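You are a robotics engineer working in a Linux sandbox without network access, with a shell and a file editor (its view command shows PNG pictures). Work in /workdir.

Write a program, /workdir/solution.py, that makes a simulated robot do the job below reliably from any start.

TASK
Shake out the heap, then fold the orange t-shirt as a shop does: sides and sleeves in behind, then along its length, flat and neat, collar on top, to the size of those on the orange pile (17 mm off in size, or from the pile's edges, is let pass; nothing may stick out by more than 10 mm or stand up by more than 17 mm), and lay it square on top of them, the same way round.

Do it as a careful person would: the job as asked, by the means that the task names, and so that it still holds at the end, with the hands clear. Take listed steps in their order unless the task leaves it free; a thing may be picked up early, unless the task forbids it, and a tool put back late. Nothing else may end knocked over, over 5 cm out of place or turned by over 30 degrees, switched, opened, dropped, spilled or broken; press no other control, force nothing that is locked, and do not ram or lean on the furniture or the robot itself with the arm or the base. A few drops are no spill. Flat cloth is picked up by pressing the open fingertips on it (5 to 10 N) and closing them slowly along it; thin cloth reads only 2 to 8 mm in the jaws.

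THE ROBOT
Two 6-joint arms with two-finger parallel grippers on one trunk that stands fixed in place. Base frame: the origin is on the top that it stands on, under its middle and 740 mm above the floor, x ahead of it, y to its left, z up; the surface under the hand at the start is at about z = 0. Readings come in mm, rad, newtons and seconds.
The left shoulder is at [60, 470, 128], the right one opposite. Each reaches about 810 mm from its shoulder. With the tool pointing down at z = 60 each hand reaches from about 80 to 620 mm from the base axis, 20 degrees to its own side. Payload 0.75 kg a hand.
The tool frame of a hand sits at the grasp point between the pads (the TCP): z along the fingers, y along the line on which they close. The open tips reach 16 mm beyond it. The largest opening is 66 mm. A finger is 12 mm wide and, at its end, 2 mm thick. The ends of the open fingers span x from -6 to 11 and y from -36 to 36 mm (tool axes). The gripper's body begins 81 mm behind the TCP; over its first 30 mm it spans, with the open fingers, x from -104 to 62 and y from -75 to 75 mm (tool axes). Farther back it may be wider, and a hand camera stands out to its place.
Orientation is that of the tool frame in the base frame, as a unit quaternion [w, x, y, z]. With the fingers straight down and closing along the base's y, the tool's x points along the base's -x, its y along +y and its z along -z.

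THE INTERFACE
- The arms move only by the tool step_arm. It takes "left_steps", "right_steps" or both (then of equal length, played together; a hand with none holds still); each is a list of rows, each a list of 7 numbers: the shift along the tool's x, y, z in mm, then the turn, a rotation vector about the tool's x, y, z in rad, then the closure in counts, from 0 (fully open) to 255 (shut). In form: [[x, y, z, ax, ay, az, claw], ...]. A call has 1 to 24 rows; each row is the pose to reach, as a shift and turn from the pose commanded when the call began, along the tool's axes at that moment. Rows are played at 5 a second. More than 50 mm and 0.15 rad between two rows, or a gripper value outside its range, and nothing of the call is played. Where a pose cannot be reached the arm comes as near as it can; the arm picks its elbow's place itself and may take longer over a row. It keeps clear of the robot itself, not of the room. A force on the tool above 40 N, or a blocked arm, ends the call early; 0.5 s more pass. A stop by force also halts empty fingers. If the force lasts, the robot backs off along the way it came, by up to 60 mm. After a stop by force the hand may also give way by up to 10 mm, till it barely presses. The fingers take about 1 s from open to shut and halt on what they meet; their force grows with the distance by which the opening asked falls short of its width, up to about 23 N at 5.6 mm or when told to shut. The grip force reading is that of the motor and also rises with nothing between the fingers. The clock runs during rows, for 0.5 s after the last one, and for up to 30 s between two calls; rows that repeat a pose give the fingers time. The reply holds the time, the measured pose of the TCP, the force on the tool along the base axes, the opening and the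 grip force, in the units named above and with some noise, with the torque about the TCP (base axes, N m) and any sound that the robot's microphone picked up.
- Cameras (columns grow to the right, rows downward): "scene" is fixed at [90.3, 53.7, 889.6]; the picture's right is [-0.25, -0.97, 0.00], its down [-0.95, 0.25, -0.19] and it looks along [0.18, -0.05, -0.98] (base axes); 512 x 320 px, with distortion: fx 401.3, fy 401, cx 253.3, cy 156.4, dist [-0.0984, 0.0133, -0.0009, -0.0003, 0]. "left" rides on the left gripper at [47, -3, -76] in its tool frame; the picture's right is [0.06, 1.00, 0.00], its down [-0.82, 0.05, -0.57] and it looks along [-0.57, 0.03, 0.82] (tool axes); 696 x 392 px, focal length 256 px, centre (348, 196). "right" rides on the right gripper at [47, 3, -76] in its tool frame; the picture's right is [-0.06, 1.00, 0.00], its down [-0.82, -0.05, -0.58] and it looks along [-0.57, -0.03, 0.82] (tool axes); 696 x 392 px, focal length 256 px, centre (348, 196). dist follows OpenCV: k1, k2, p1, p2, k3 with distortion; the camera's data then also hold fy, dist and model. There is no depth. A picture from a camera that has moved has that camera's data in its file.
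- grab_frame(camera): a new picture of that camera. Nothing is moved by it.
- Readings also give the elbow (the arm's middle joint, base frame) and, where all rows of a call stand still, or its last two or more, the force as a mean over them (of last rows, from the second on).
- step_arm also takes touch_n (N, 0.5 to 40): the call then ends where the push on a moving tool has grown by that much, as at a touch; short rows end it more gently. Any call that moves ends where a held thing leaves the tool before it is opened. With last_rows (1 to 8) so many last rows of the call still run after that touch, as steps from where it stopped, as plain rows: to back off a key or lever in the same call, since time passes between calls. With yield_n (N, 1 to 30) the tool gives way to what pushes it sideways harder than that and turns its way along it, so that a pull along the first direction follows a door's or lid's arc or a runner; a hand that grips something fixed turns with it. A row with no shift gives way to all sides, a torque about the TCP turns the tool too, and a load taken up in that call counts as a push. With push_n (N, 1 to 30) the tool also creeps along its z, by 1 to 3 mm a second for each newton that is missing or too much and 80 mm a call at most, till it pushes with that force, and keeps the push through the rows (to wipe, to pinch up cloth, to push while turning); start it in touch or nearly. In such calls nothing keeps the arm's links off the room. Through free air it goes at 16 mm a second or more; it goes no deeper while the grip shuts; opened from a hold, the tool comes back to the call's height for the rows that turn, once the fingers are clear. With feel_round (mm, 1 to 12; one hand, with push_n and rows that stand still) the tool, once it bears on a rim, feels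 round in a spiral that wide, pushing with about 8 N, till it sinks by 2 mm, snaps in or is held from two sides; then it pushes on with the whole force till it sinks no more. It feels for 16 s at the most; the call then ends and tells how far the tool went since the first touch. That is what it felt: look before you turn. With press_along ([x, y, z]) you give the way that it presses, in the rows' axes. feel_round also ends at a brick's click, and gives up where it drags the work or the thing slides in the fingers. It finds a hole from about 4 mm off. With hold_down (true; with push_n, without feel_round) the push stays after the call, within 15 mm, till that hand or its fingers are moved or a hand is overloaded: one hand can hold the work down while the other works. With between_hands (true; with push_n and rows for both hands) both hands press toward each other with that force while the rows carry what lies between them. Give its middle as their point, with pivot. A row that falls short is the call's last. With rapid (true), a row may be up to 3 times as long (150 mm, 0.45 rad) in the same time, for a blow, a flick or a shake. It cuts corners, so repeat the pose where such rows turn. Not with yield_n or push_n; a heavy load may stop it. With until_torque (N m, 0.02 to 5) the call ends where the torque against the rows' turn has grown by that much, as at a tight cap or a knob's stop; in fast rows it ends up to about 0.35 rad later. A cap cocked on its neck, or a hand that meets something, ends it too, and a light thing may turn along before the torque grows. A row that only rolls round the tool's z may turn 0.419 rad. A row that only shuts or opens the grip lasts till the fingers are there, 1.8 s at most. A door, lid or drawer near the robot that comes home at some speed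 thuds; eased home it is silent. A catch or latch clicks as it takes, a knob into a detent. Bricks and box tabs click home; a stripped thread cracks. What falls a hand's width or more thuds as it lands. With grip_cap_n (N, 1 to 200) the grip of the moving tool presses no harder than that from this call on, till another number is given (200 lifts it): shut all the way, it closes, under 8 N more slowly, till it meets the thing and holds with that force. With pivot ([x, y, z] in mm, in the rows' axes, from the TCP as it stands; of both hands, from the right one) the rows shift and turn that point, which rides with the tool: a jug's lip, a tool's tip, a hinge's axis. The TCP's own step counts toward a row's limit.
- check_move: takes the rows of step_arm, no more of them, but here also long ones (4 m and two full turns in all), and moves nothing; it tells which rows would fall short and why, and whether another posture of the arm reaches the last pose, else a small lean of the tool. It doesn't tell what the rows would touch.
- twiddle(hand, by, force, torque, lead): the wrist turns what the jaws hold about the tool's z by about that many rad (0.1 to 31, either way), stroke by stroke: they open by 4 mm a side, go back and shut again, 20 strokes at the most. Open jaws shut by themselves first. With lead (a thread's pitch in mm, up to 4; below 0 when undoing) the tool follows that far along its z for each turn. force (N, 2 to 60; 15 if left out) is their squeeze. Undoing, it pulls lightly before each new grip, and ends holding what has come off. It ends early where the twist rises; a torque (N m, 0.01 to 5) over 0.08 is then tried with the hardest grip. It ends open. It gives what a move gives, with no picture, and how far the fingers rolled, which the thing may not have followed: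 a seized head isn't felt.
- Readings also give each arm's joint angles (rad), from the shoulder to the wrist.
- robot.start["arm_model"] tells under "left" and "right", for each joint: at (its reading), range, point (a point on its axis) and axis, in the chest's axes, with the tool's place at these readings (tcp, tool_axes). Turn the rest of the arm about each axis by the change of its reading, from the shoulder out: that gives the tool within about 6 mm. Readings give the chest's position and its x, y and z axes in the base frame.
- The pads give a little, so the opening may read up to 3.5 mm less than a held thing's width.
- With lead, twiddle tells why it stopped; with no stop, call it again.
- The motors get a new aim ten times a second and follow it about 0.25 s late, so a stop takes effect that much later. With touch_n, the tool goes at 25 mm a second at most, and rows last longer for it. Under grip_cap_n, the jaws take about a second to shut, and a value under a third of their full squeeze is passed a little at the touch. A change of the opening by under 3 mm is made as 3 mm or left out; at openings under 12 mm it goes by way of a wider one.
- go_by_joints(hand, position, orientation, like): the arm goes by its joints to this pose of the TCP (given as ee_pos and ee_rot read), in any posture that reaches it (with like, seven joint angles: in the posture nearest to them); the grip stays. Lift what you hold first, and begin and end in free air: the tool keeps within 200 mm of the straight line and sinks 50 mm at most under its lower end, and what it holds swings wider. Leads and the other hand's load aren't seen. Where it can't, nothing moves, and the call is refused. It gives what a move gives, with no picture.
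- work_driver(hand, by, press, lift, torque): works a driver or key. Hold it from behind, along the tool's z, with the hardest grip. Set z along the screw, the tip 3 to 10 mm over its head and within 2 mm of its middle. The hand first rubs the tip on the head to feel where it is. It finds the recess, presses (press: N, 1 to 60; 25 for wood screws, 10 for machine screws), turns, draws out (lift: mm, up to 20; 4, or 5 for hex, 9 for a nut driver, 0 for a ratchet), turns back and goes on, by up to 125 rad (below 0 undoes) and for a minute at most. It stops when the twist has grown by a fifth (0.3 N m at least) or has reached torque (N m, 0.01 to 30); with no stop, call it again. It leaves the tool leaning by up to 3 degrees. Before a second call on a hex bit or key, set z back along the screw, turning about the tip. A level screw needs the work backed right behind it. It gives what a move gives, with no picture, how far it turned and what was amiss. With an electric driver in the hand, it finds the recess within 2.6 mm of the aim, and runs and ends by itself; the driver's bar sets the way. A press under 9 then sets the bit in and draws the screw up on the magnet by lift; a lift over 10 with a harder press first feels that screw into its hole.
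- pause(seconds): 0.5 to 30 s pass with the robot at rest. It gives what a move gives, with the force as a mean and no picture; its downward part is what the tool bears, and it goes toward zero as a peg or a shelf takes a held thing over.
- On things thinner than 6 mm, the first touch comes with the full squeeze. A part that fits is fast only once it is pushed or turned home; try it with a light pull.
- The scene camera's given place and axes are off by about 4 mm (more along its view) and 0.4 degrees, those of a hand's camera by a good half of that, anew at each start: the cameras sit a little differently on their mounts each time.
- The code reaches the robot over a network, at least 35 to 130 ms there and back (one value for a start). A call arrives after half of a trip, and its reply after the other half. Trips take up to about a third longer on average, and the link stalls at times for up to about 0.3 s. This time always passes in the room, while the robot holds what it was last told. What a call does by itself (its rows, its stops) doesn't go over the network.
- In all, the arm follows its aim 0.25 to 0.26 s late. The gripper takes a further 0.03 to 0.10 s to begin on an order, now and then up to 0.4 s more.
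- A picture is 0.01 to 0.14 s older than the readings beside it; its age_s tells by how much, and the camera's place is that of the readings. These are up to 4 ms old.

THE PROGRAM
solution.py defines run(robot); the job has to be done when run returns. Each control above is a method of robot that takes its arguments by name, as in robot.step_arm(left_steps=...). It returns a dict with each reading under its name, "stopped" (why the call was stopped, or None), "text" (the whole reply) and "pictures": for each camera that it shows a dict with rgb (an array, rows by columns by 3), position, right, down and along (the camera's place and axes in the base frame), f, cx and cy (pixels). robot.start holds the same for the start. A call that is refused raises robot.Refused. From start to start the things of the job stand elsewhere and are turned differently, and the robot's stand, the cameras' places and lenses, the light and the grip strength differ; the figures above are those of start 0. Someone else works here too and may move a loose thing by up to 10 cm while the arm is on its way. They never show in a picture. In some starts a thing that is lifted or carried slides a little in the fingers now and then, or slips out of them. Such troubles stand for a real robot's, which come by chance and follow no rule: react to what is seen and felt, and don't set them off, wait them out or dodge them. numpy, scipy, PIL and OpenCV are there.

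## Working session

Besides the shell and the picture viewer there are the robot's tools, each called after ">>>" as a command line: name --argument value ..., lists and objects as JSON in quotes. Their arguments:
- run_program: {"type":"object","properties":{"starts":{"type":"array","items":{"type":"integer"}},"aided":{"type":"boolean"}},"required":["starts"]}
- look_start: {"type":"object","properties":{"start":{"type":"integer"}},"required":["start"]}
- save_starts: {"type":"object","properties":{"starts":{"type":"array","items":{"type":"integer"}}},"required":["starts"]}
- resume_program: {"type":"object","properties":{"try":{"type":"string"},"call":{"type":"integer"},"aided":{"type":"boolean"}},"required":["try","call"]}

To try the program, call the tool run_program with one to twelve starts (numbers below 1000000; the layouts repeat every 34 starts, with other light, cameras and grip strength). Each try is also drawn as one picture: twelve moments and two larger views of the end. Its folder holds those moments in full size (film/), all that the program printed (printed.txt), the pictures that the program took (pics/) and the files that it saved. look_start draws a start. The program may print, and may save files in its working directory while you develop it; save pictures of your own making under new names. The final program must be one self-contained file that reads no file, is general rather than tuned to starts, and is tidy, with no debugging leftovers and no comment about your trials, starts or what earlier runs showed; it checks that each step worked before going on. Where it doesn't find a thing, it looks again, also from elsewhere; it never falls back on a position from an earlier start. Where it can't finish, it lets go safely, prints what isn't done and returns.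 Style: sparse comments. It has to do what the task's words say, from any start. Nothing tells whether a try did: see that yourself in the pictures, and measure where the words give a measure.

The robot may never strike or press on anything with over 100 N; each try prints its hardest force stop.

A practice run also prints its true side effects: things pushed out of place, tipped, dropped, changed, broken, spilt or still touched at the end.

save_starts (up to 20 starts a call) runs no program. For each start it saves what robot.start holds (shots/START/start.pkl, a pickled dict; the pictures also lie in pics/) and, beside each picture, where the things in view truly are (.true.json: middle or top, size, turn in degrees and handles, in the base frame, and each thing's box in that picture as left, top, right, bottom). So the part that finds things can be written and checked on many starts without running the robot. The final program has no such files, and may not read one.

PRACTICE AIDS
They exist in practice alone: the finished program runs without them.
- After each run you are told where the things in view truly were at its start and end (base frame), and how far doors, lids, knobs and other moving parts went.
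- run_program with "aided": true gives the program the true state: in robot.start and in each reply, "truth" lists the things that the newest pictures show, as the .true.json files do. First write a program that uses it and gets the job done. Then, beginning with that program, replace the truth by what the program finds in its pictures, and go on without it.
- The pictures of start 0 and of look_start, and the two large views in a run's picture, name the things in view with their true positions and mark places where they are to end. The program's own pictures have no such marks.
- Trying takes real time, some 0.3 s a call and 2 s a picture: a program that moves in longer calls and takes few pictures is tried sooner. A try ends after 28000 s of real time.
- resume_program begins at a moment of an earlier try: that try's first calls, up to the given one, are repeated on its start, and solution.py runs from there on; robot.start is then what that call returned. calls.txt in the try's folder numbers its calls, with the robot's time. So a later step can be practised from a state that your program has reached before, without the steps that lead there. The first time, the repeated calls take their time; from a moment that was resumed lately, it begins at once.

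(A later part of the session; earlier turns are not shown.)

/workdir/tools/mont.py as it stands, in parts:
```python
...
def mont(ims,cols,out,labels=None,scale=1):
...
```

View /workdir/view/a.png

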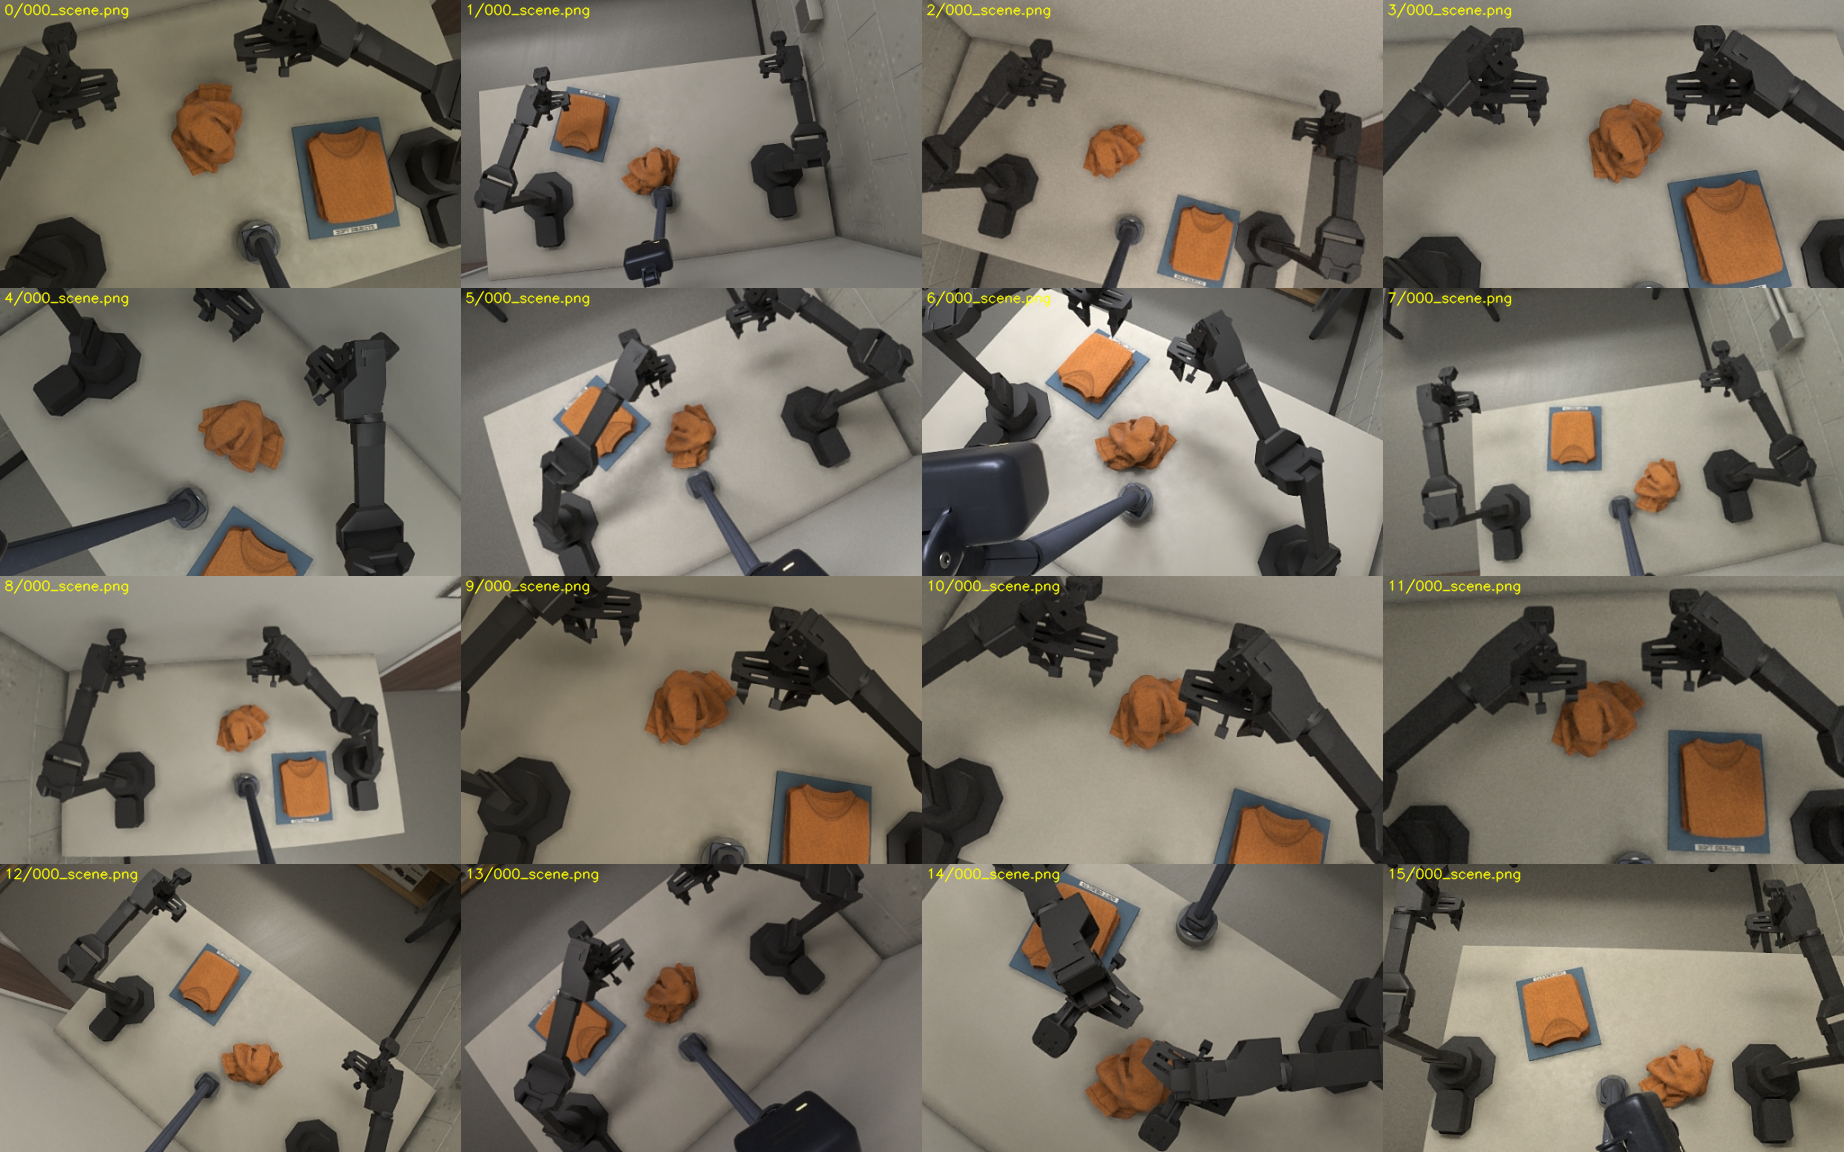

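View /workdir/view/b.png

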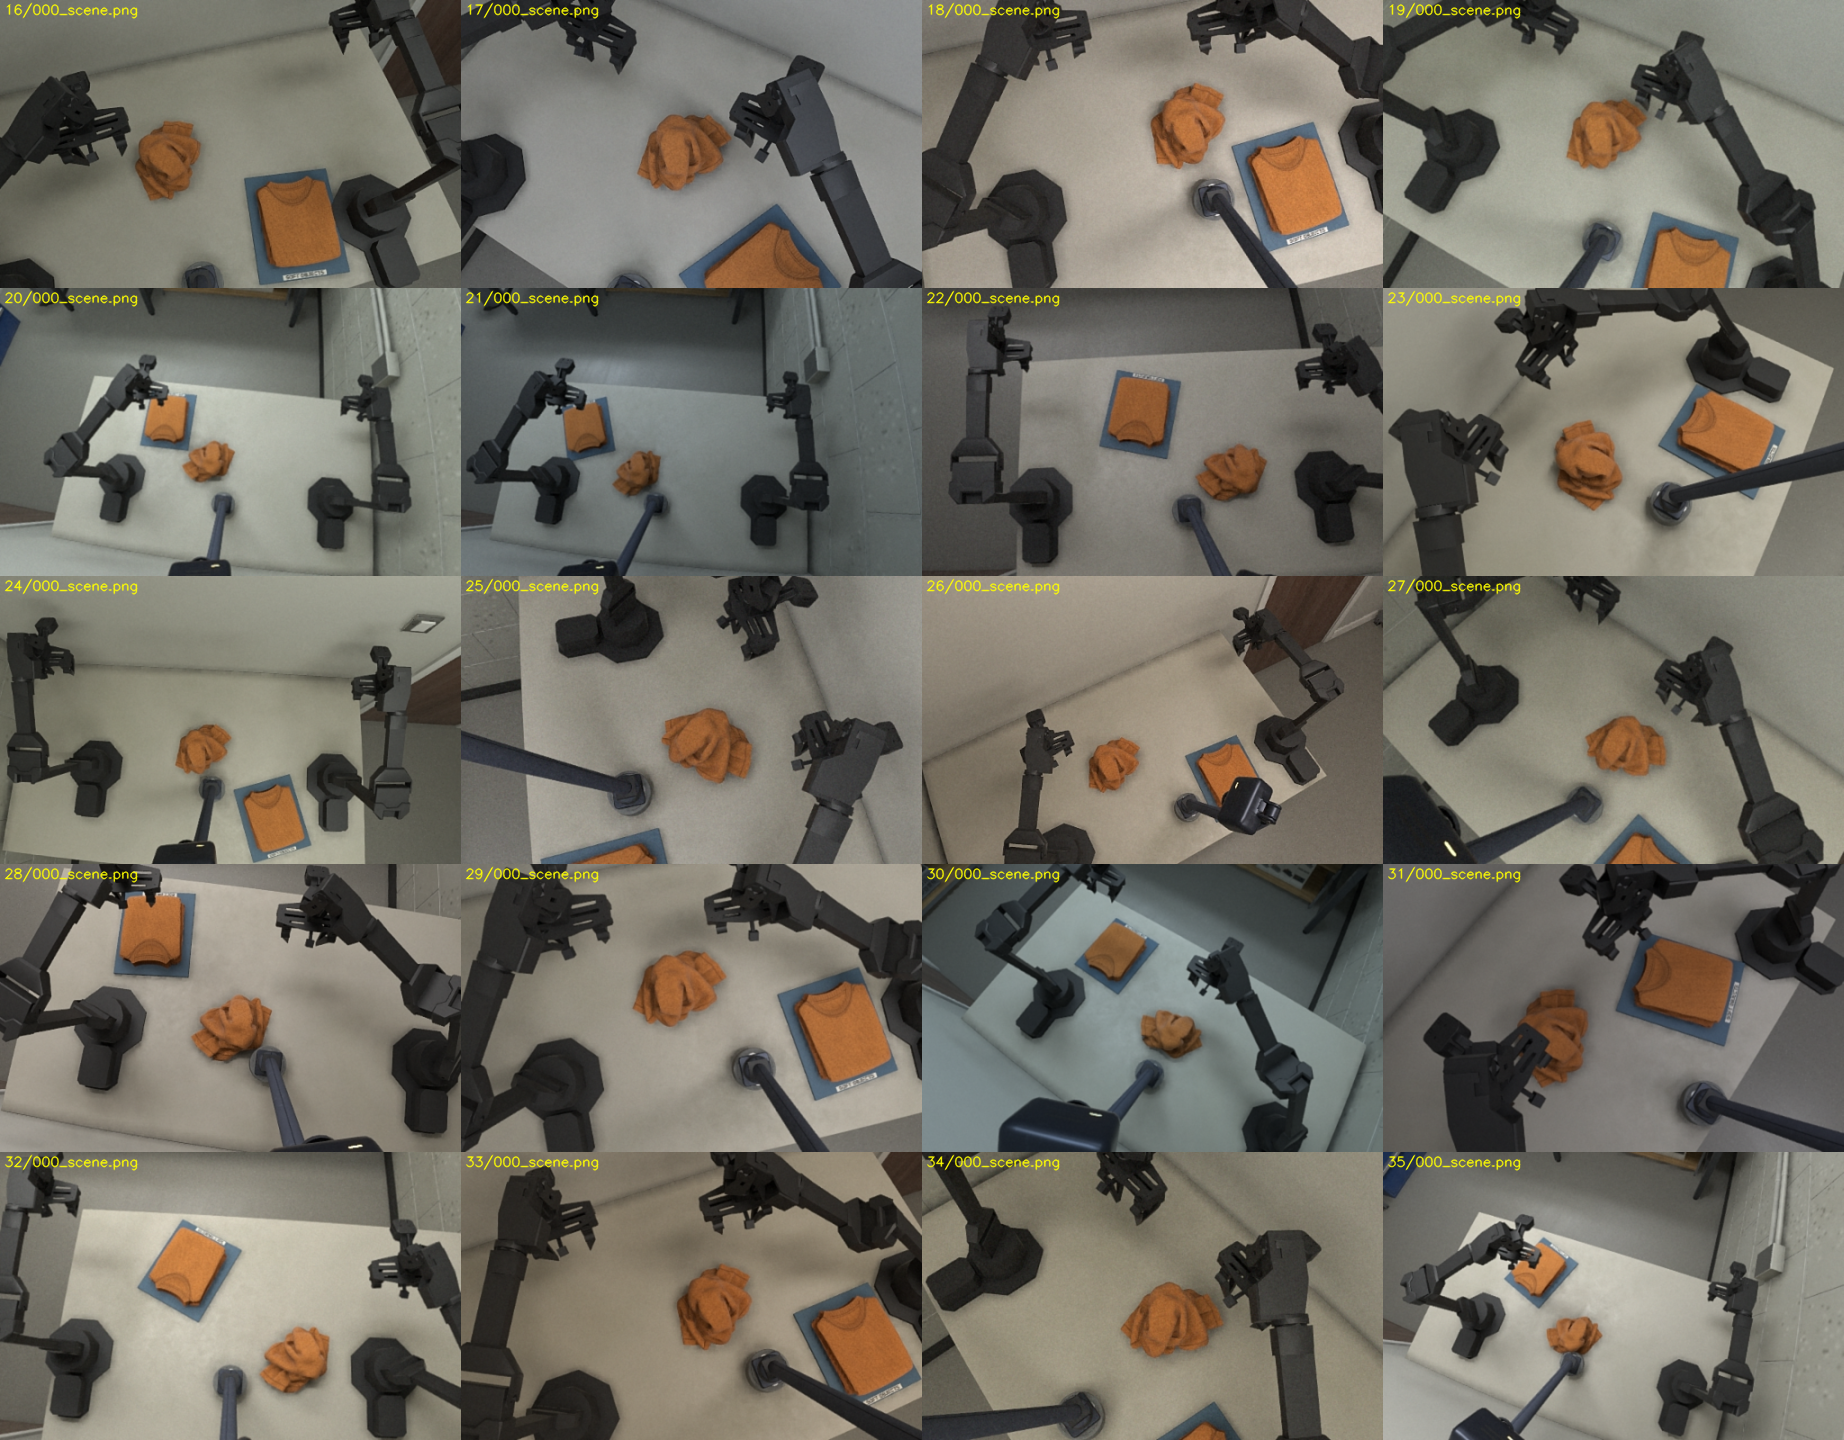

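```bash
cd /workdir && cat > tools/geo.py <<'E'
import numpy as np,cv2,json,pickle
def project(c,P):
    P=np.asarray(P,float)-np.asarray(c['position'])
    x=P@np.asarray(c['right']);y=P@np.asarray(c['down']);z=P@np.asarray(c['along'])
    z=np.where(z<1,np.nan,z)
    x=x/z;y=y/z
    if 'dist' in c and c['dist'] is not None:
        k1,k2,p1,p2,k3=c['dist'];r2=x*x+y*y
        g=1+k1*r2+k2*r2*r2+k3*r2**3
        g=np.where(r2>1.8,np.nan,g)
        x,y=x*g+2*p1*x*y+p2*(r2+2*x*x),y*g+p1*(r2+2*y*y)+2*p2*x*y
    return np.stack([c['f']*x+c['cx'],c.get('fy',c['f'])*y+c['cy']],-1)
def top(c,rgb,z=0,x0=-350,x1=750,y0=-800,y1=800,res=2.5,grid=True):
    xs=np.arange(x1,x0,-res);ys=np.arange(y1,y0,-res)
    X,Y=np.meshgrid(xs,ys,indexing='ij')
    uv=np.nan_to_num(project(c,np.stack([X,Y,np.full_like(X,z)],-1)),nan=-99).astype(np.float32)
    im=cv2.remap(rgb,uv[...,0],uv[...,1],cv2.INTER_CUBIC)
    if grid:
        for x in range(int(np.ceil(x0/100))*100,int(x1),100):
            for y in range(int(np.ceil(y0/100))*100,int(y1),100):
                cv2.circle(im,(int((y1-y)/res),int((x1-x)/res)),2 if x==0 or y==0 else 1,(0,255,0),-1)
    return im
def load(p):
    c=json.load(open(p.replace('.png','.json')));return c,cv2.imread(p)
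E
python3 - <<'E'
import sys;sys.path.insert(0,'tools')
from geo import *;from mont import mont
for name,ss in(('a',[2,8,24,26,16,23,0,19,31]),('b',[1,7,12,20,21,22,30,35,15])):
    mont([top(*load(f'shots/{s}/pics/000_scene.png')) for s in ss],3,f'view/{name}.png',ss)
for s in range(12):
    t=json.load(open(f'shots/{s}/pics/000_scene.true.json'))['things'][0]
    c=np.array(t['centre'])[:2];n=np.array(t['neck'])[:2]-c;a=np.arctan2(n[1],n[0])
    R=np.array([[np.cos(a),np.sin(a)],[-np.sin(a),np.cos(a)]])
    print(s,round(np.degrees(a)),np.round((np.array(t['own_corners'])[:,:2]-c)@R.T).tolist(),round(np.linalg.norm(n)))
E
```

```text
0 9 [[-76.0, -25.0], [-8.0, 1.0], [73.0, -84.0], [-73.0, 60.0]] 87
1 148 [[-75.0, -25.0], [-7.0, 2.0], [74.0, -82.0], [-73.0, 61.0]] 88
2 -7 [[-77.0, -24.0], [-8.0, 2.0], [73.0, -83.0], [-73.0, 61.0]] 87
3 -1 [[-75.0, -26.0], [-7.0, 1.0], [75.0, -83.0], [-73.0, 59.0]] 88
4 -36 [[-75.0, -26.0], [-7.0, 1.0], [75.0, -83.0], [-73.0, 59.0]] 87
5 177 [[-76.0, -26.0], [-8.0, 2.0], [74.0, -83.0], [-74.0, 59.0]] 87
6 165 [[-76.0, -24.0], [-8.0, 2.0], [73.0, -83.0], [-74.0, 60.0]] 87
7 173 [[-76.0, -26.0], [-7.0, 1.0], [75.0, -83.0], [-73.0, 59.0]] 88
8 -21 [[-76.0, -25.0], [-8.0, 1.0], [74.0, -83.0], [-73.0, 60.0]] 87
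9 -13 [[-77.0, -24.0], [-7.0, 1.0], [73.0, -83.0], [-73.0, 61.0]] 87
10 -9 [[-76.0, -26.0], [-7.0, 1.0], [74.0, -83.0], [-74.0, 60.0]] 87
11 -24 [[-75.0, -26.0], [-7.0, 1.0], [75.0, -83.0], [-74.0, 59.0]] 88
```

View /workdir/view/a.png

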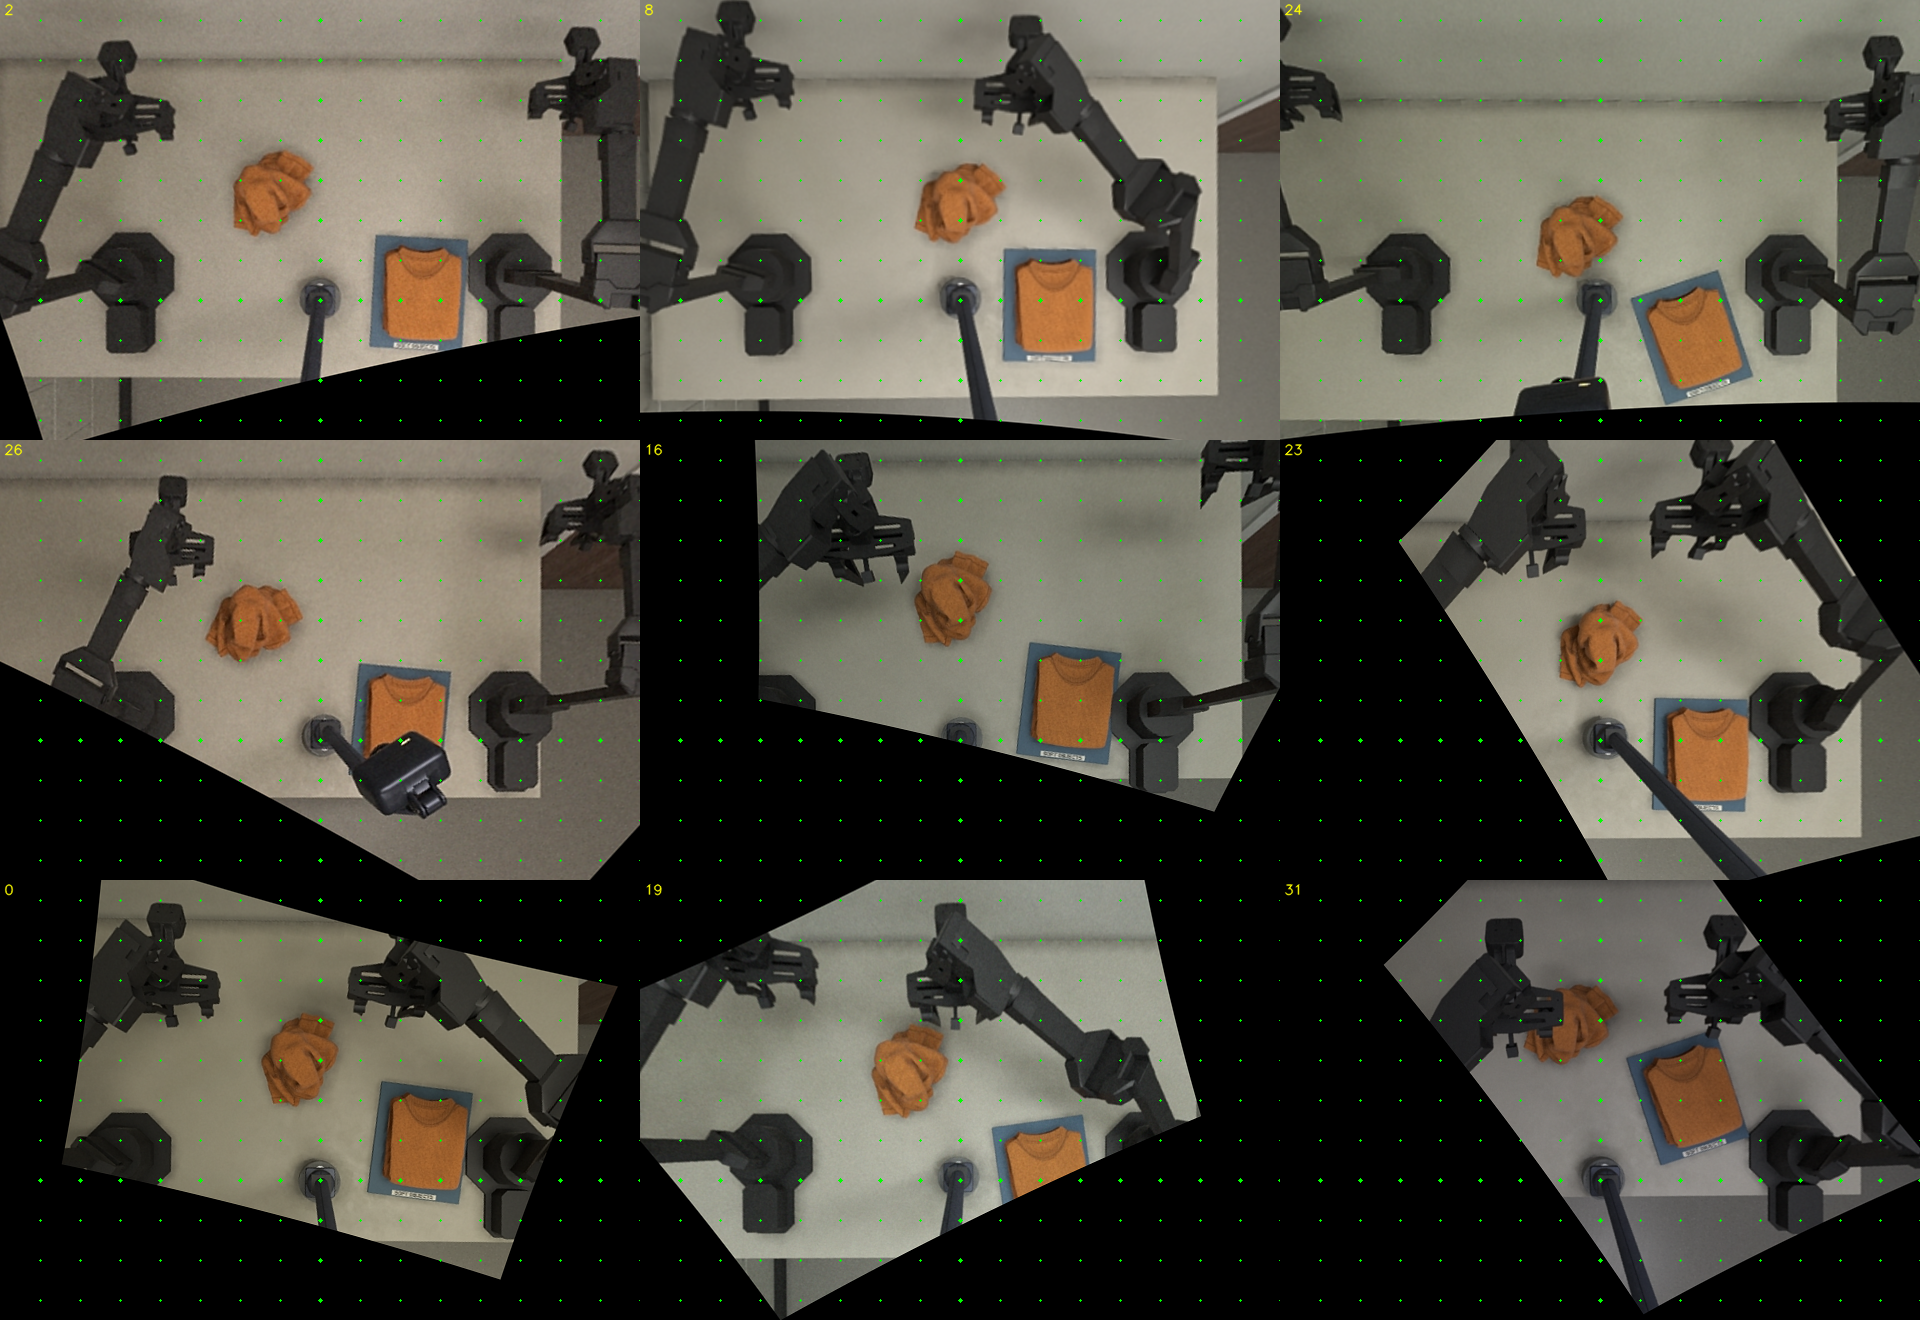

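View /workdir/view/b.png

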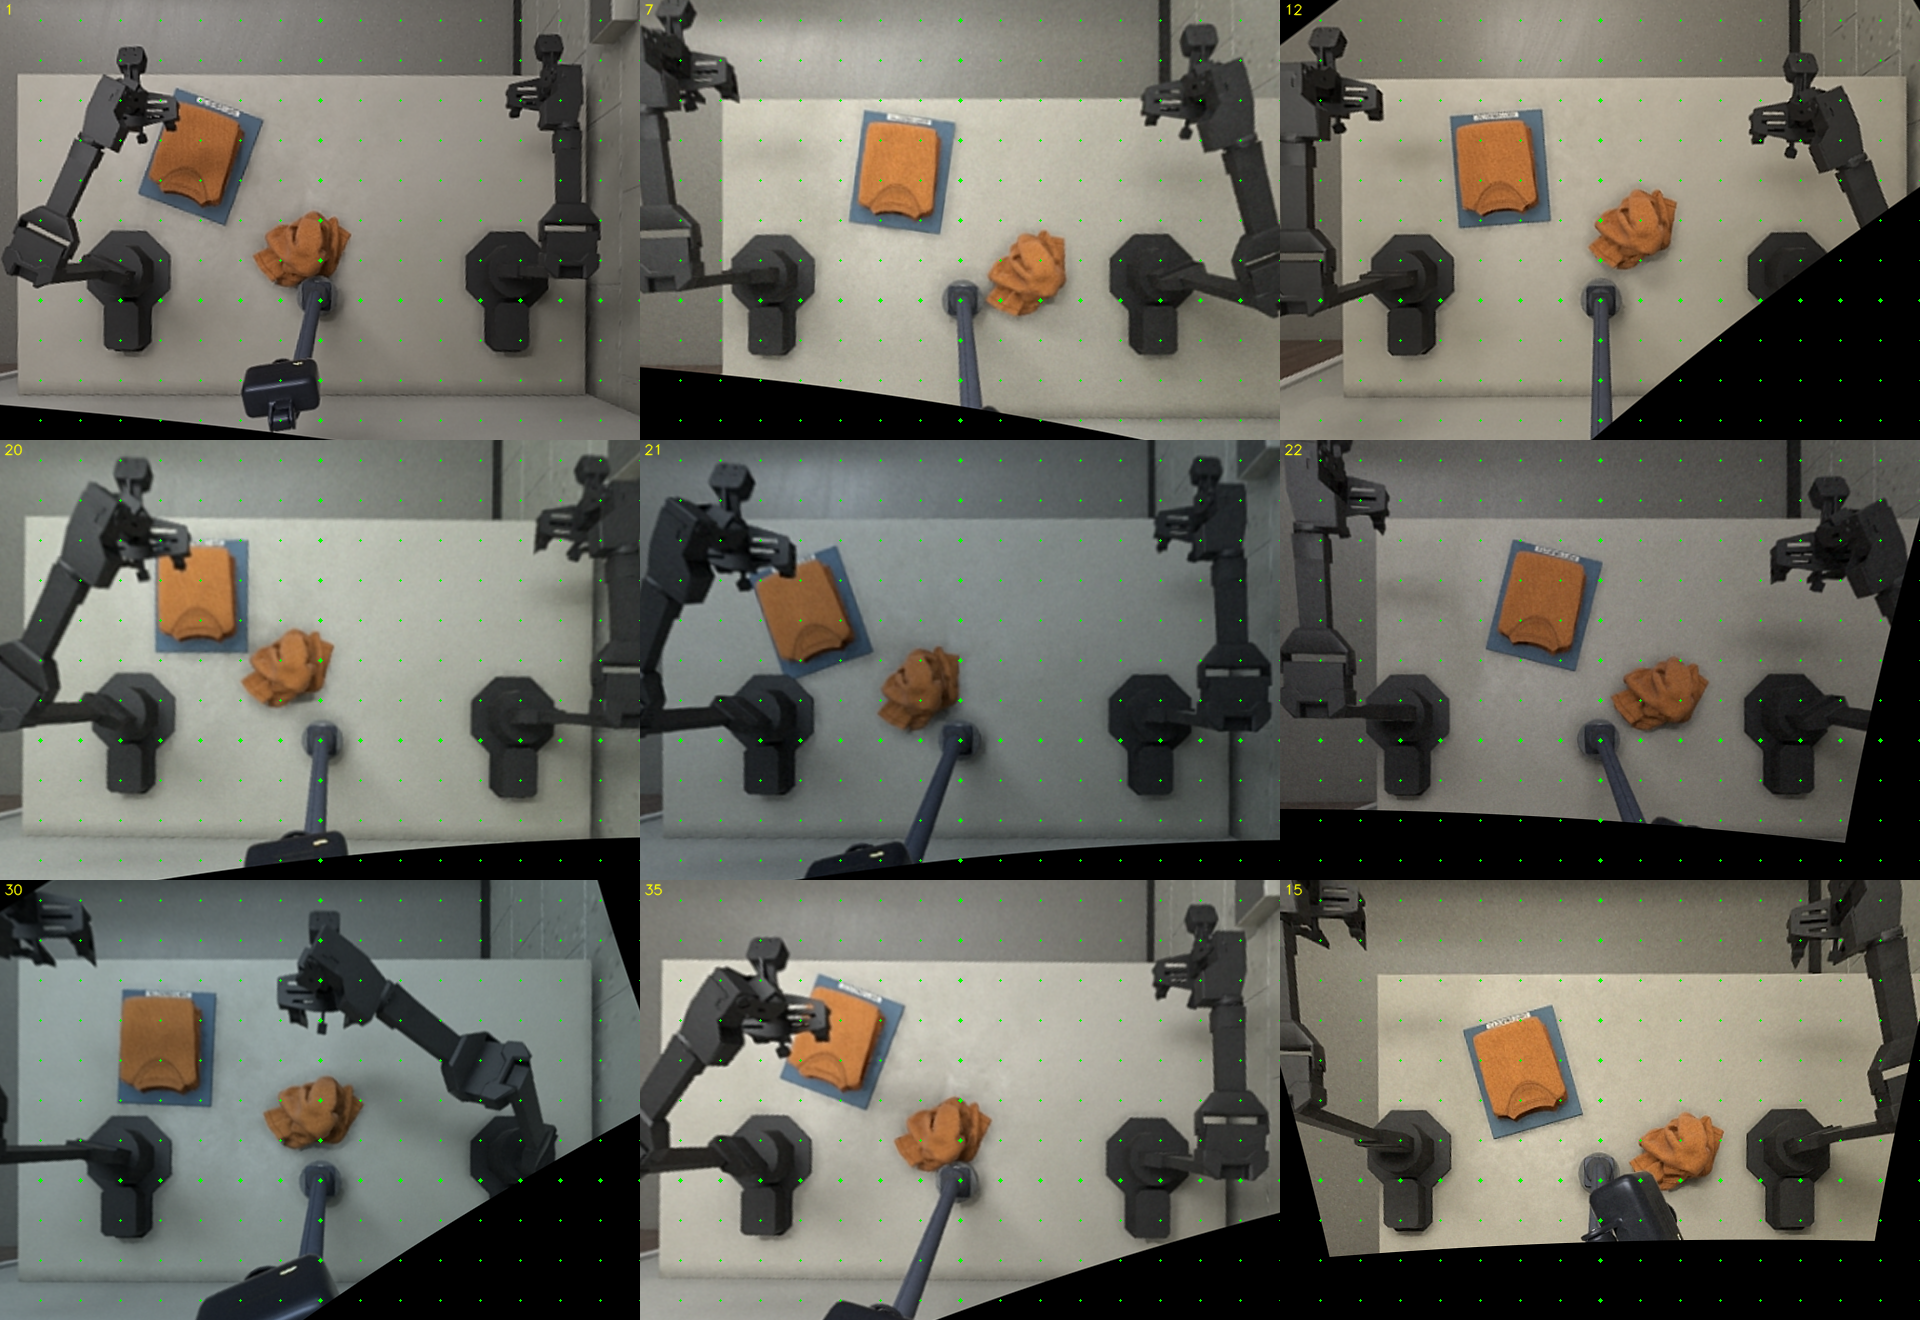

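```bash
cd /workdir && cat > solution.py <<'E'
import numpy as np, time
from scipy.spatial.transform import Rotation as Ro
def run(robot):
    print(robot.start.get('truth'))
    print([a for a in dir(robot) if not a.startswith('_')])
    t=time.time()
    def S(name,r):
        print('==',name,round(time.time()-t,1),list(r.keys()),list(r.get('pictures',{}).keys()));print(r['text']);return r
    S('check',robot.check_move(left_steps=[[0,0,-300,0,0,0,0],[0,0,-500,0,0,0,0],[0,-600,0,0,0,0,0]]))
    # left: move above heap
    rows=[[35*k/6,-200*k/6,0,0,0,0,0] for k in range(1,7)]
    rr=[[0,-200*k/6,0,0,0,0,0] for k in range(1,7)]
    r=S('move',robot.step_arm(left_steps=rows,right_steps=rr))
    print(r.get('truth'))
    S('pause',robot.pause(seconds=1))
    S('down',robot.step_arm(left_steps=[[0,0,45*k,0,0,0,0] for k in range(1,5)]))
    S('touch',robot.step_arm(left_steps=[[0,0,5*k,0,0,0,0] for k in range(1,12)],touch_n=5))
    S('close',robot.step_arm(left_steps=[[0,0,0,0,0,0,255]]))
    S('up',robot.step_arm(left_steps=[[0,0,-40*k,0,0,0,255] for k in range(1,11)]))
    r=S('grab',robot.grab_frame(camera='scene'))
    print(r.get('truth'))
    S('grab',robot.grab_frame(camera='right'))
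    S('pause',robot.pause(seconds=1))
E
```

```text
(no output)
```

>>> run_program --starts '[0]' --aided true

```text
start 0: the program ran to its end; ended at 15 s after 10 calls; force stops 0; side effects: shirt is still touched; picture: runs/004_start0/film.png
truly, at the start (base frame, mm): orange t-shirt middle [296.0, 54.0, 32.0], its own corners (two of the hem, then the upper outer ends) [[225.0, 17.0, 1.0], [288.0, 54.0, 1.0], [382.0, -17.0, 1.0], [214.0, 101.0, 1.0]], the middle of its top edge [382.0, 68.0, 5.0], 21% lying open; folded orange t-shirt middle [99.0, -257.0, 39.0], turned -95.0 degrees; folded orange t-shirt middle [109.0, -259.0, 18.0], turned -98.0 degrees; shirt board middle [96.0, -252.0, 4.0], turned -97.0 degrees
truly, at the end (base frame, mm): orange t-shirt middle [289.0, 59.0, 274.0], its own corners (two of the hem, then the upper outer ends) [[252.0, 53.0, 224.0], [282.0, 60.0, 284.0], [366.0, 26.0, 207.0], [208.0, 74.0, 138.0]], the middle of its top edge [375.0, 69.0, 236.0], 14% lying open; folded orange t-shirt middle [99.0, -257.0, 39.0], turned -95.0 degrees; folded orange t-shirt middle [109.0, -259.0, 18.0], turned -98.0 degrees; shirt board middle [96.0, -252.0, 4.0], turned -97.0 degrees
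007]
right_force: [-0.7, -0.2, -0.7]
right_wrist_torque: [0.06, -0.1, 0.01]
right_opening: 65.9
right_finger_force: 0.0
right_joint angles: [0.541, -0.087, 0.0, 1.634, 0.0, 1.621, 0.541]
right_elbow: [87.9, -452.9, 432.1]
left joints allow a turn about the tool's z of: [4.014, -1.92]
chest position: [-0.1, -0.1, 128.0]
chest axes: [[1.0, 0.0, 0.0], [0.0, 1.0, 0.0], [0.0, 0.0, 1.0]]
== grab 189.2 ['stopped', 'text', 'taken', 'truth', 'pictures'] ['scene']
taken
[{'name': 'orange t-shirt', 'centre': [289.0, 59.0, 274.0], 'corners': [[164.0, 41.0, 220.0], [384.0, 18.0, 226.0], [396.0, 70.0, 275.0], [194.0, 79.0, 155.0]], 'top_z': 343.0, 'own_corners': [[252.0, 53.0, 224.0], [282.0, 60.0, 284.0], [366.0, 27.0, 207.0], [209.0, 74.0, 138.0]], 'lies_open': 0.14, 'neck': [375.0, 69.0, 236.0]}, {'name': 'folded orange t-shirt', 'centre': [99.0, -257.0, 39.0], 'size': [189.0, 229.0, 21.0], 'yaw': -95.0, 'tilt': 0, 'foot_top_z': [29.0, 50.0]}, {'name': 'folded orange t-shirt', 'centre': [109.0, -259.0, 18.0], 'size': [189.0, 229.0, 21.0], 'yaw': -98.0, 'tilt': 0, 'foot_top_z': [6.0, 30.0]}, {'name': 'shirt board', 'centre': [96.0, -252.0, 4.0], 'size': [230.0, 280.0, 8.0], 'yaw': -97.0, 'tilt': 0, 'foot_top_z': [0.0, 8.0]}]
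== grab 193.6 ['stopped', 'text', 'taken', 'truth', 'pictures'] ['right']
taken
== pause 218.2 ['stopped', 'text', 'time', 'left_ee_pos', 'left_ee_rot', 'left_force', 'left_mean force', 'left_wrist_torque', 'left_opening', 'left_finger_force', 'left_joint angles', 'left_elbow', 'right_ee_pos', 'right_ee_rot', 'right_force', 'right_mean force', 'right_wrist_torque', 'right_opening', 'right_finger_force', 'right_joint angles', 'right_elbow', 'chest position', 'chest axes', 'truth', 'pictures'] []
time: 14.9
left_ee_pos: [293.7, 60.5, 314.4]
left_ee_rot: [0.006, 0.0, 1.0, -0.01]
left_force: [-2.3, 4.0, -2.0]
left_mean force: [-2.55, 4.78, -2.8]
left_wrist_torque: [-0.19, -0.02, -0.03]
left_opening: 15.7
left_finger_force: 22.8
left_joint angles: [1.052, 0.654, 0.0, 0.257, 0.0, 2.208, 1.051]
left_elbow: [174.0, 270.2, 329.9]
right_ee_pos: [341.0, -301.1, 239.8]
right_ee_rot: [-0.011, 0.0, 1.0, -0.007]
right_force: [-1.2, -1.1, -0.8]
right_mean force: [-0.72, -0.4, -0.63]
right_wrist_torque: [0.04, -0.09, 0.0]
right_opening: 65.9
right_finger_force: 0.0
right_joint angles: [0.541, -0.087, 0.0, 1.634, 0.0, 1.621, 0.541]
right_elbow: [87.9, -452.9, 432.1]
chest position: [-0.1, -0.1, 128.0]
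chest axes: [[1.0, 0.0, 0.0], [0.0, 1.0, 0.0], [0.0, 0.0, 1.0]]
```

```bash
cd /workdir; ls -R runs/004_start0; cat runs/004_start0/calls.txt; cut -c1-400 runs/004_start0/printed.txt | grep -v "^right_\|^chest"
```

```text
runs/004_start0:
calls.txt
film
film.png
pics
printed.txt
solution.py

runs/004_start0/film:
00_0s.png
01_0s.png
02_5s.png
03_5s.png
04_5s.png
05_10s.png
06_10s.png
07_13s.png
08_13s.png
09_13s.png
10_15s.png
11_15s.png

runs/004_start0/pics:
000_left.json
000_left.png
000_right.json
000_right.png
000_scene.json
000_scene.png
010_scene.json
010_scene.png
011_right.json
011_right.png
1 0.1 s check_move
2 2.0 s step_arm
3 3.6 s pause
4 5.2 s step_arm
5 7.9 s step_arm
6 10.5 s step_arm
7 12.9 s step_arm
8 13.0 s grab_frame
9 13.2 s grab_frame
10 14.9 s pause
[{'name': 'orange t-shirt', 'centre': [296.0, 54.0, 32.0], 'corners': [[183.0, 58.0, 4.0], [388.0, -34.0, 9.0], [405.0, 55.0, 2.0], [190.0, 115.0, 3.0]], 'top_z': 111.0, 'own_corners': [[225.0, 17.0, 1.0], [288.0, 54.0, 1.0], [382.0, -17.0, 1.0], [214.0, 101.0, 1.0]], 'lies_open': 0.21, 'neck': [382.0, 68.0, 5.0]}, {'name': 'folded orange t-shirt', 'centre': [99.0, -257.0, 39.0], 'size': [189.0, 2
['Refused', 'start']
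== check 0.9 ['stopped', 'text', 'left hand would fall short', 'truth', 'pictures'] []
left hand would fall short: row 1, 2, 3 (row 1: joint 5 at its end (1 is at the shoulder); short by 152.0 mm and 0.0 rad; no clear posture reaches the last pose from here)
== move 4.4 ['stopped', 'text', 'time', 'left_ee_pos', 'left_ee_rot', 'left_force', 'left_wrist_torque', 'left_opening', 'left_finger_force', 'left_joint angles', 'left_elbow', 'right_ee_pos', 'right_ee_rot', 'right_force', 'right_wrist_torque', 'right_opening', 'right_finger_force', 'right_joint angles', 'right_elbow', "left joints allow a turn about the tool's z of", "right joints allow a turn a
time: 2.0
left_ee_pos: [296.5, 58.4, 241.5]
left_ee_rot: [-0.002, 0.0, 1.0, 0.003]
left_force: [-5.6, 10.8, -6.8]
left_wrist_torque: [-0.1, -0.02, -0.03]
left_opening: 65.9
left_finger_force: 0.0
left_joint angles: [1.049, 0.45, 0.0, 0.887, 0.0, 1.812, 1.049]
left_elbow: [152.0, 310.1, 371.9]
left joints allow a turn about the tool's z of: [4.014, -1.92]
right joints allow a turn about the tool's z of: [2.443, -3.491]
[{'name': 'orange t-shirt', 'centre': [296.0, 54.0, 32.0], 'corners': [[183.0, 58.0, 4.0], [388.0, -34.0, 9.0], [405.0, 55.0, 2.0], [190.0, 115.0, 3.0]], 'top_z': 111.0, 'own_corners': [[225.0, 17.0, 1.0], [288.0, 54.0, 1.0], [382.0, -17.0, 1.0], [214.0, 101.0, 1.0]], 'lies_open': 0.21, 'neck': [382.0, 68.0, 5.0]}, {'name': 'folded orange t-shirt', 'centre': [99.0, -257.0, 39.0], 'size': [189.0, 2
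== pause 7.2 ['stopped', 'text', 'time', 'left_ee_pos', 'left_ee_rot', 'left_force', 'left_mean force', 'left_wrist_torque', 'left_opening', 'left_finger_force', 'left_joint angles', 'left_elbow', 'right_ee_pos', 'right_ee_rot', 'right_force', 'right_mean force', 'right_wrist_torque', 'right_opening', 'right_finger_force', 'right_joint angles', 'right_elbow', 'chest position', 'chest axes', 'truth
time: 3.6
left_ee_pos: [296.3, 57.0, 242.2]
left_ee_rot: [-0.001, 0.0, 1.0, 0.003]
left_force: [-6.1, 11.2, -6.0]
left_mean force: [-6.5, 11.89, -6.95]
left_wrist_torque: [-0.16, -0.01, -0.06]
left_opening: 65.9
left_finger_force: 0.0
left_joint angles: [1.051, 0.457, 0.0, 0.876, 0.0, 1.815, 1.051]
left_elbow: [152.1, 309.0, 371.0]
== down 16.0 ['stopped', 'text', 'time', 'left_ee_pos', 'left_ee_rot', 'left_force', 'left_wrist_torque', 'left_opening', 'left_finger_force', 'left_joint angles', 'left_elbow', 'right_ee_pos', 'right_ee_rot', 'right_force', 'right_wrist_torque', 'right_opening', 'right_finger_force', 'right_joint angles', 'right_elbow', "left joints allow a turn about the tool's z of", 'chest position', 'chest ax
time: 5.2
left_ee_pos: [297.1, 54.5, 67.6]
left_ee_rot: [0.002, 0.001, 1.0, -0.002]
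left_force: [1.4, -1.7, 3.8]
left_wrist_torque: [0.03, 0.1, 0.0]
left_opening: 65.9
left_finger_force: 0.1
left_joint angles: [1.052, 0.49, 0.0, 1.41, 0.0, 1.237, 1.049]
left_elbow: [156.0, 302.0, 364.8]
left joints allow a turn about the tool's z of: [4.014, -1.92]
== touch 72.7 ['stopped', 'text', 'time', 'left_ee_pos', 'left_ee_rot', 'left_force', 'left_wrist_torque', 'left_opening', 'left_finger_force', 'left_joint angles', 'left_elbow', 'right_ee_pos', 'right_ee_rot', 'right_force', 'right_wrist_torque', 'right_opening', 'right_finger_force', 'right_joint angles', 'right_elbow', "left joints allow a turn about the tool's z of", 'chest position', 'chest a
time: 7.9
left_ee_pos: [297.3, 54.2, 30.1]
left_ee_rot: [0.005, 0.001, 1.0, -0.007]
left_force: [-0.5, 0.1, 4.5]
left_wrist_torque: [-0.14, -0.07, 0.0]
left_opening: 65.9
left_finger_force: 0.2
left_joint angles: [1.052, 0.532, 0.0, 1.475, 0.0, 1.117, 1.051]
left_elbow: [161.0, 293.0, 356.1]
left joints allow a turn about the tool's z of: [4.014, -1.92]
stopped in row 10 (left hand): the force on the tool changed by as much as was asked; the commanded pose now lies on the row's line, as far along as the tool got
== close 137.9 ['stopped', 'text', 'time', 'left_ee_pos', 'left_ee_rot', 'left_force', 'left_mean force', 'left_wrist_torque', 'left_opening', 'left_finger_force', 'left_joint angles', 'left_elbow', 'right_ee_pos', 'right_ee_rot', 'right_force', 'right_mean force', 'right_wrist_torque', 'right_opening', 'right_finger_force', 'right_joint angles', 'right_elbow', "left joints allow a turn about the 
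time: 10.5
left_ee_pos: [297.4, 54.2, 30.5]
left_ee_rot: [0.005, 0.001, 1.0, -0.008]
left_force: [3.6, -3.8, 4.3]
left_mean force: [2.22, -3.44, 4.41]
left_wrist_torque: [0.09, 0.1, -0.01]
left_opening: 16.5
left_finger_force: 23.3
left_joint angles: [1.052, 0.531, 0.0, 1.475, 0.0, 1.117, 1.051]
left_elbow: [161.0, 293.0, 357.0]
left joints allow a turn about the tool's z of: [4.014, -1.92]
== up 184.6 ['stopped', 'text', 'time', 'left_ee_pos', 'left_ee_rot', 'left_force', 'left_wrist_torque', 'left_opening', 'left_finger_force', 'left_joint angles', 'left_elbow', 'left hand out of reach, approached as far as the arm can', 'right_ee_pos', 'right_ee_rot', 'right_force', 'right_wrist_torque', 'right_opening', 'right_finger_force', 'right_joint angles', 'right_elbow', "left joints allow
time: 12.9
left_ee_pos: [293.7, 60.7, 314.3]
left_ee_rot: [0.006, 0.0, 1.0, -0.01]
left_force: [-2.8, 4.6, -3.1]
left_wrist_torque: [-0.16, -0.02, -0.01]
left_opening: 15.8
left_finger_force: 22.1
left_joint angles: [1.052, 0.653, 0.0, 0.26, 0.0, 2.206, 1.051]
left_elbow: [174.0, 270.9, 329.9]
left hand out of reach, approached as far as the arm can: row 8 (row 8: joint 5 at its end (1 is at the shoulder); short by 41.0 mm and 0.0 rad)
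left joints allow a turn about the tool's z of: [4.014, -1.92]
== grab 189.2 ['stopped', 'text', 'taken', 'truth', 'pictures'] ['scene']
taken
[{'name': 'orange t-shirt', 'centre': [289.0, 59.0, 274.0], 'corners': [[164.0, 41.0, 220.0], [384.0, 18.0, 226.0], [396.0, 70.0, 275.0], [194.0, 79.0, 155.0]], 'top_z': 343.0, 'own_corners': [[252.0, 53.0, 224.0], [282.0, 60.0, 284.0], [366.0, 27.0, 207.0], [209.0, 74.0, 138.0]], 'lies_open': 0.14, 'neck': [375.0, 69.0, 236.0]}, {'name': 'folded orange t-shirt', 'centre': [99.0, -257.0, 39.0], 's
== grab 193.6 ['stopped', 'text', 'taken', 'truth', 'pictures'] ['right']
taken
== pause 218.2 ['stopped', 'text', 'time', 'left_ee_pos', 'left_ee_rot', 'left_force', 'left_mean force', 'left_wrist_torque', 'left_opening', 'left_finger_force', 'left_joint angles', 'left_elbow', 'right_ee_pos', 'right_ee_rot', 'right_force', 'right_mean force', 'right_wrist_torque', 'right_opening', 'right_finger_force', 'right_joint angles', 'right_elbow', 'chest position', 'chest axes', 'tru
time: 14.9
left_ee_pos: [293.7, 60.5, 314.4]
left_ee_rot: [0.006, 0.0, 1.0, -0.01]
left_force: [-2.3, 4.0, -2.0]
left_mean force: [-2.55, 4.78, -2.8]
left_wrist_torque: [-0.19, -0.02, -0.03]
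left_opening: 15.7
left_finger_force: 22.8
left_joint angles: [1.052, 0.654, 0.0, 0.257, 0.0, 2.208, 1.051]
left_elbow: [174.0, 270.2, 329.9]
```

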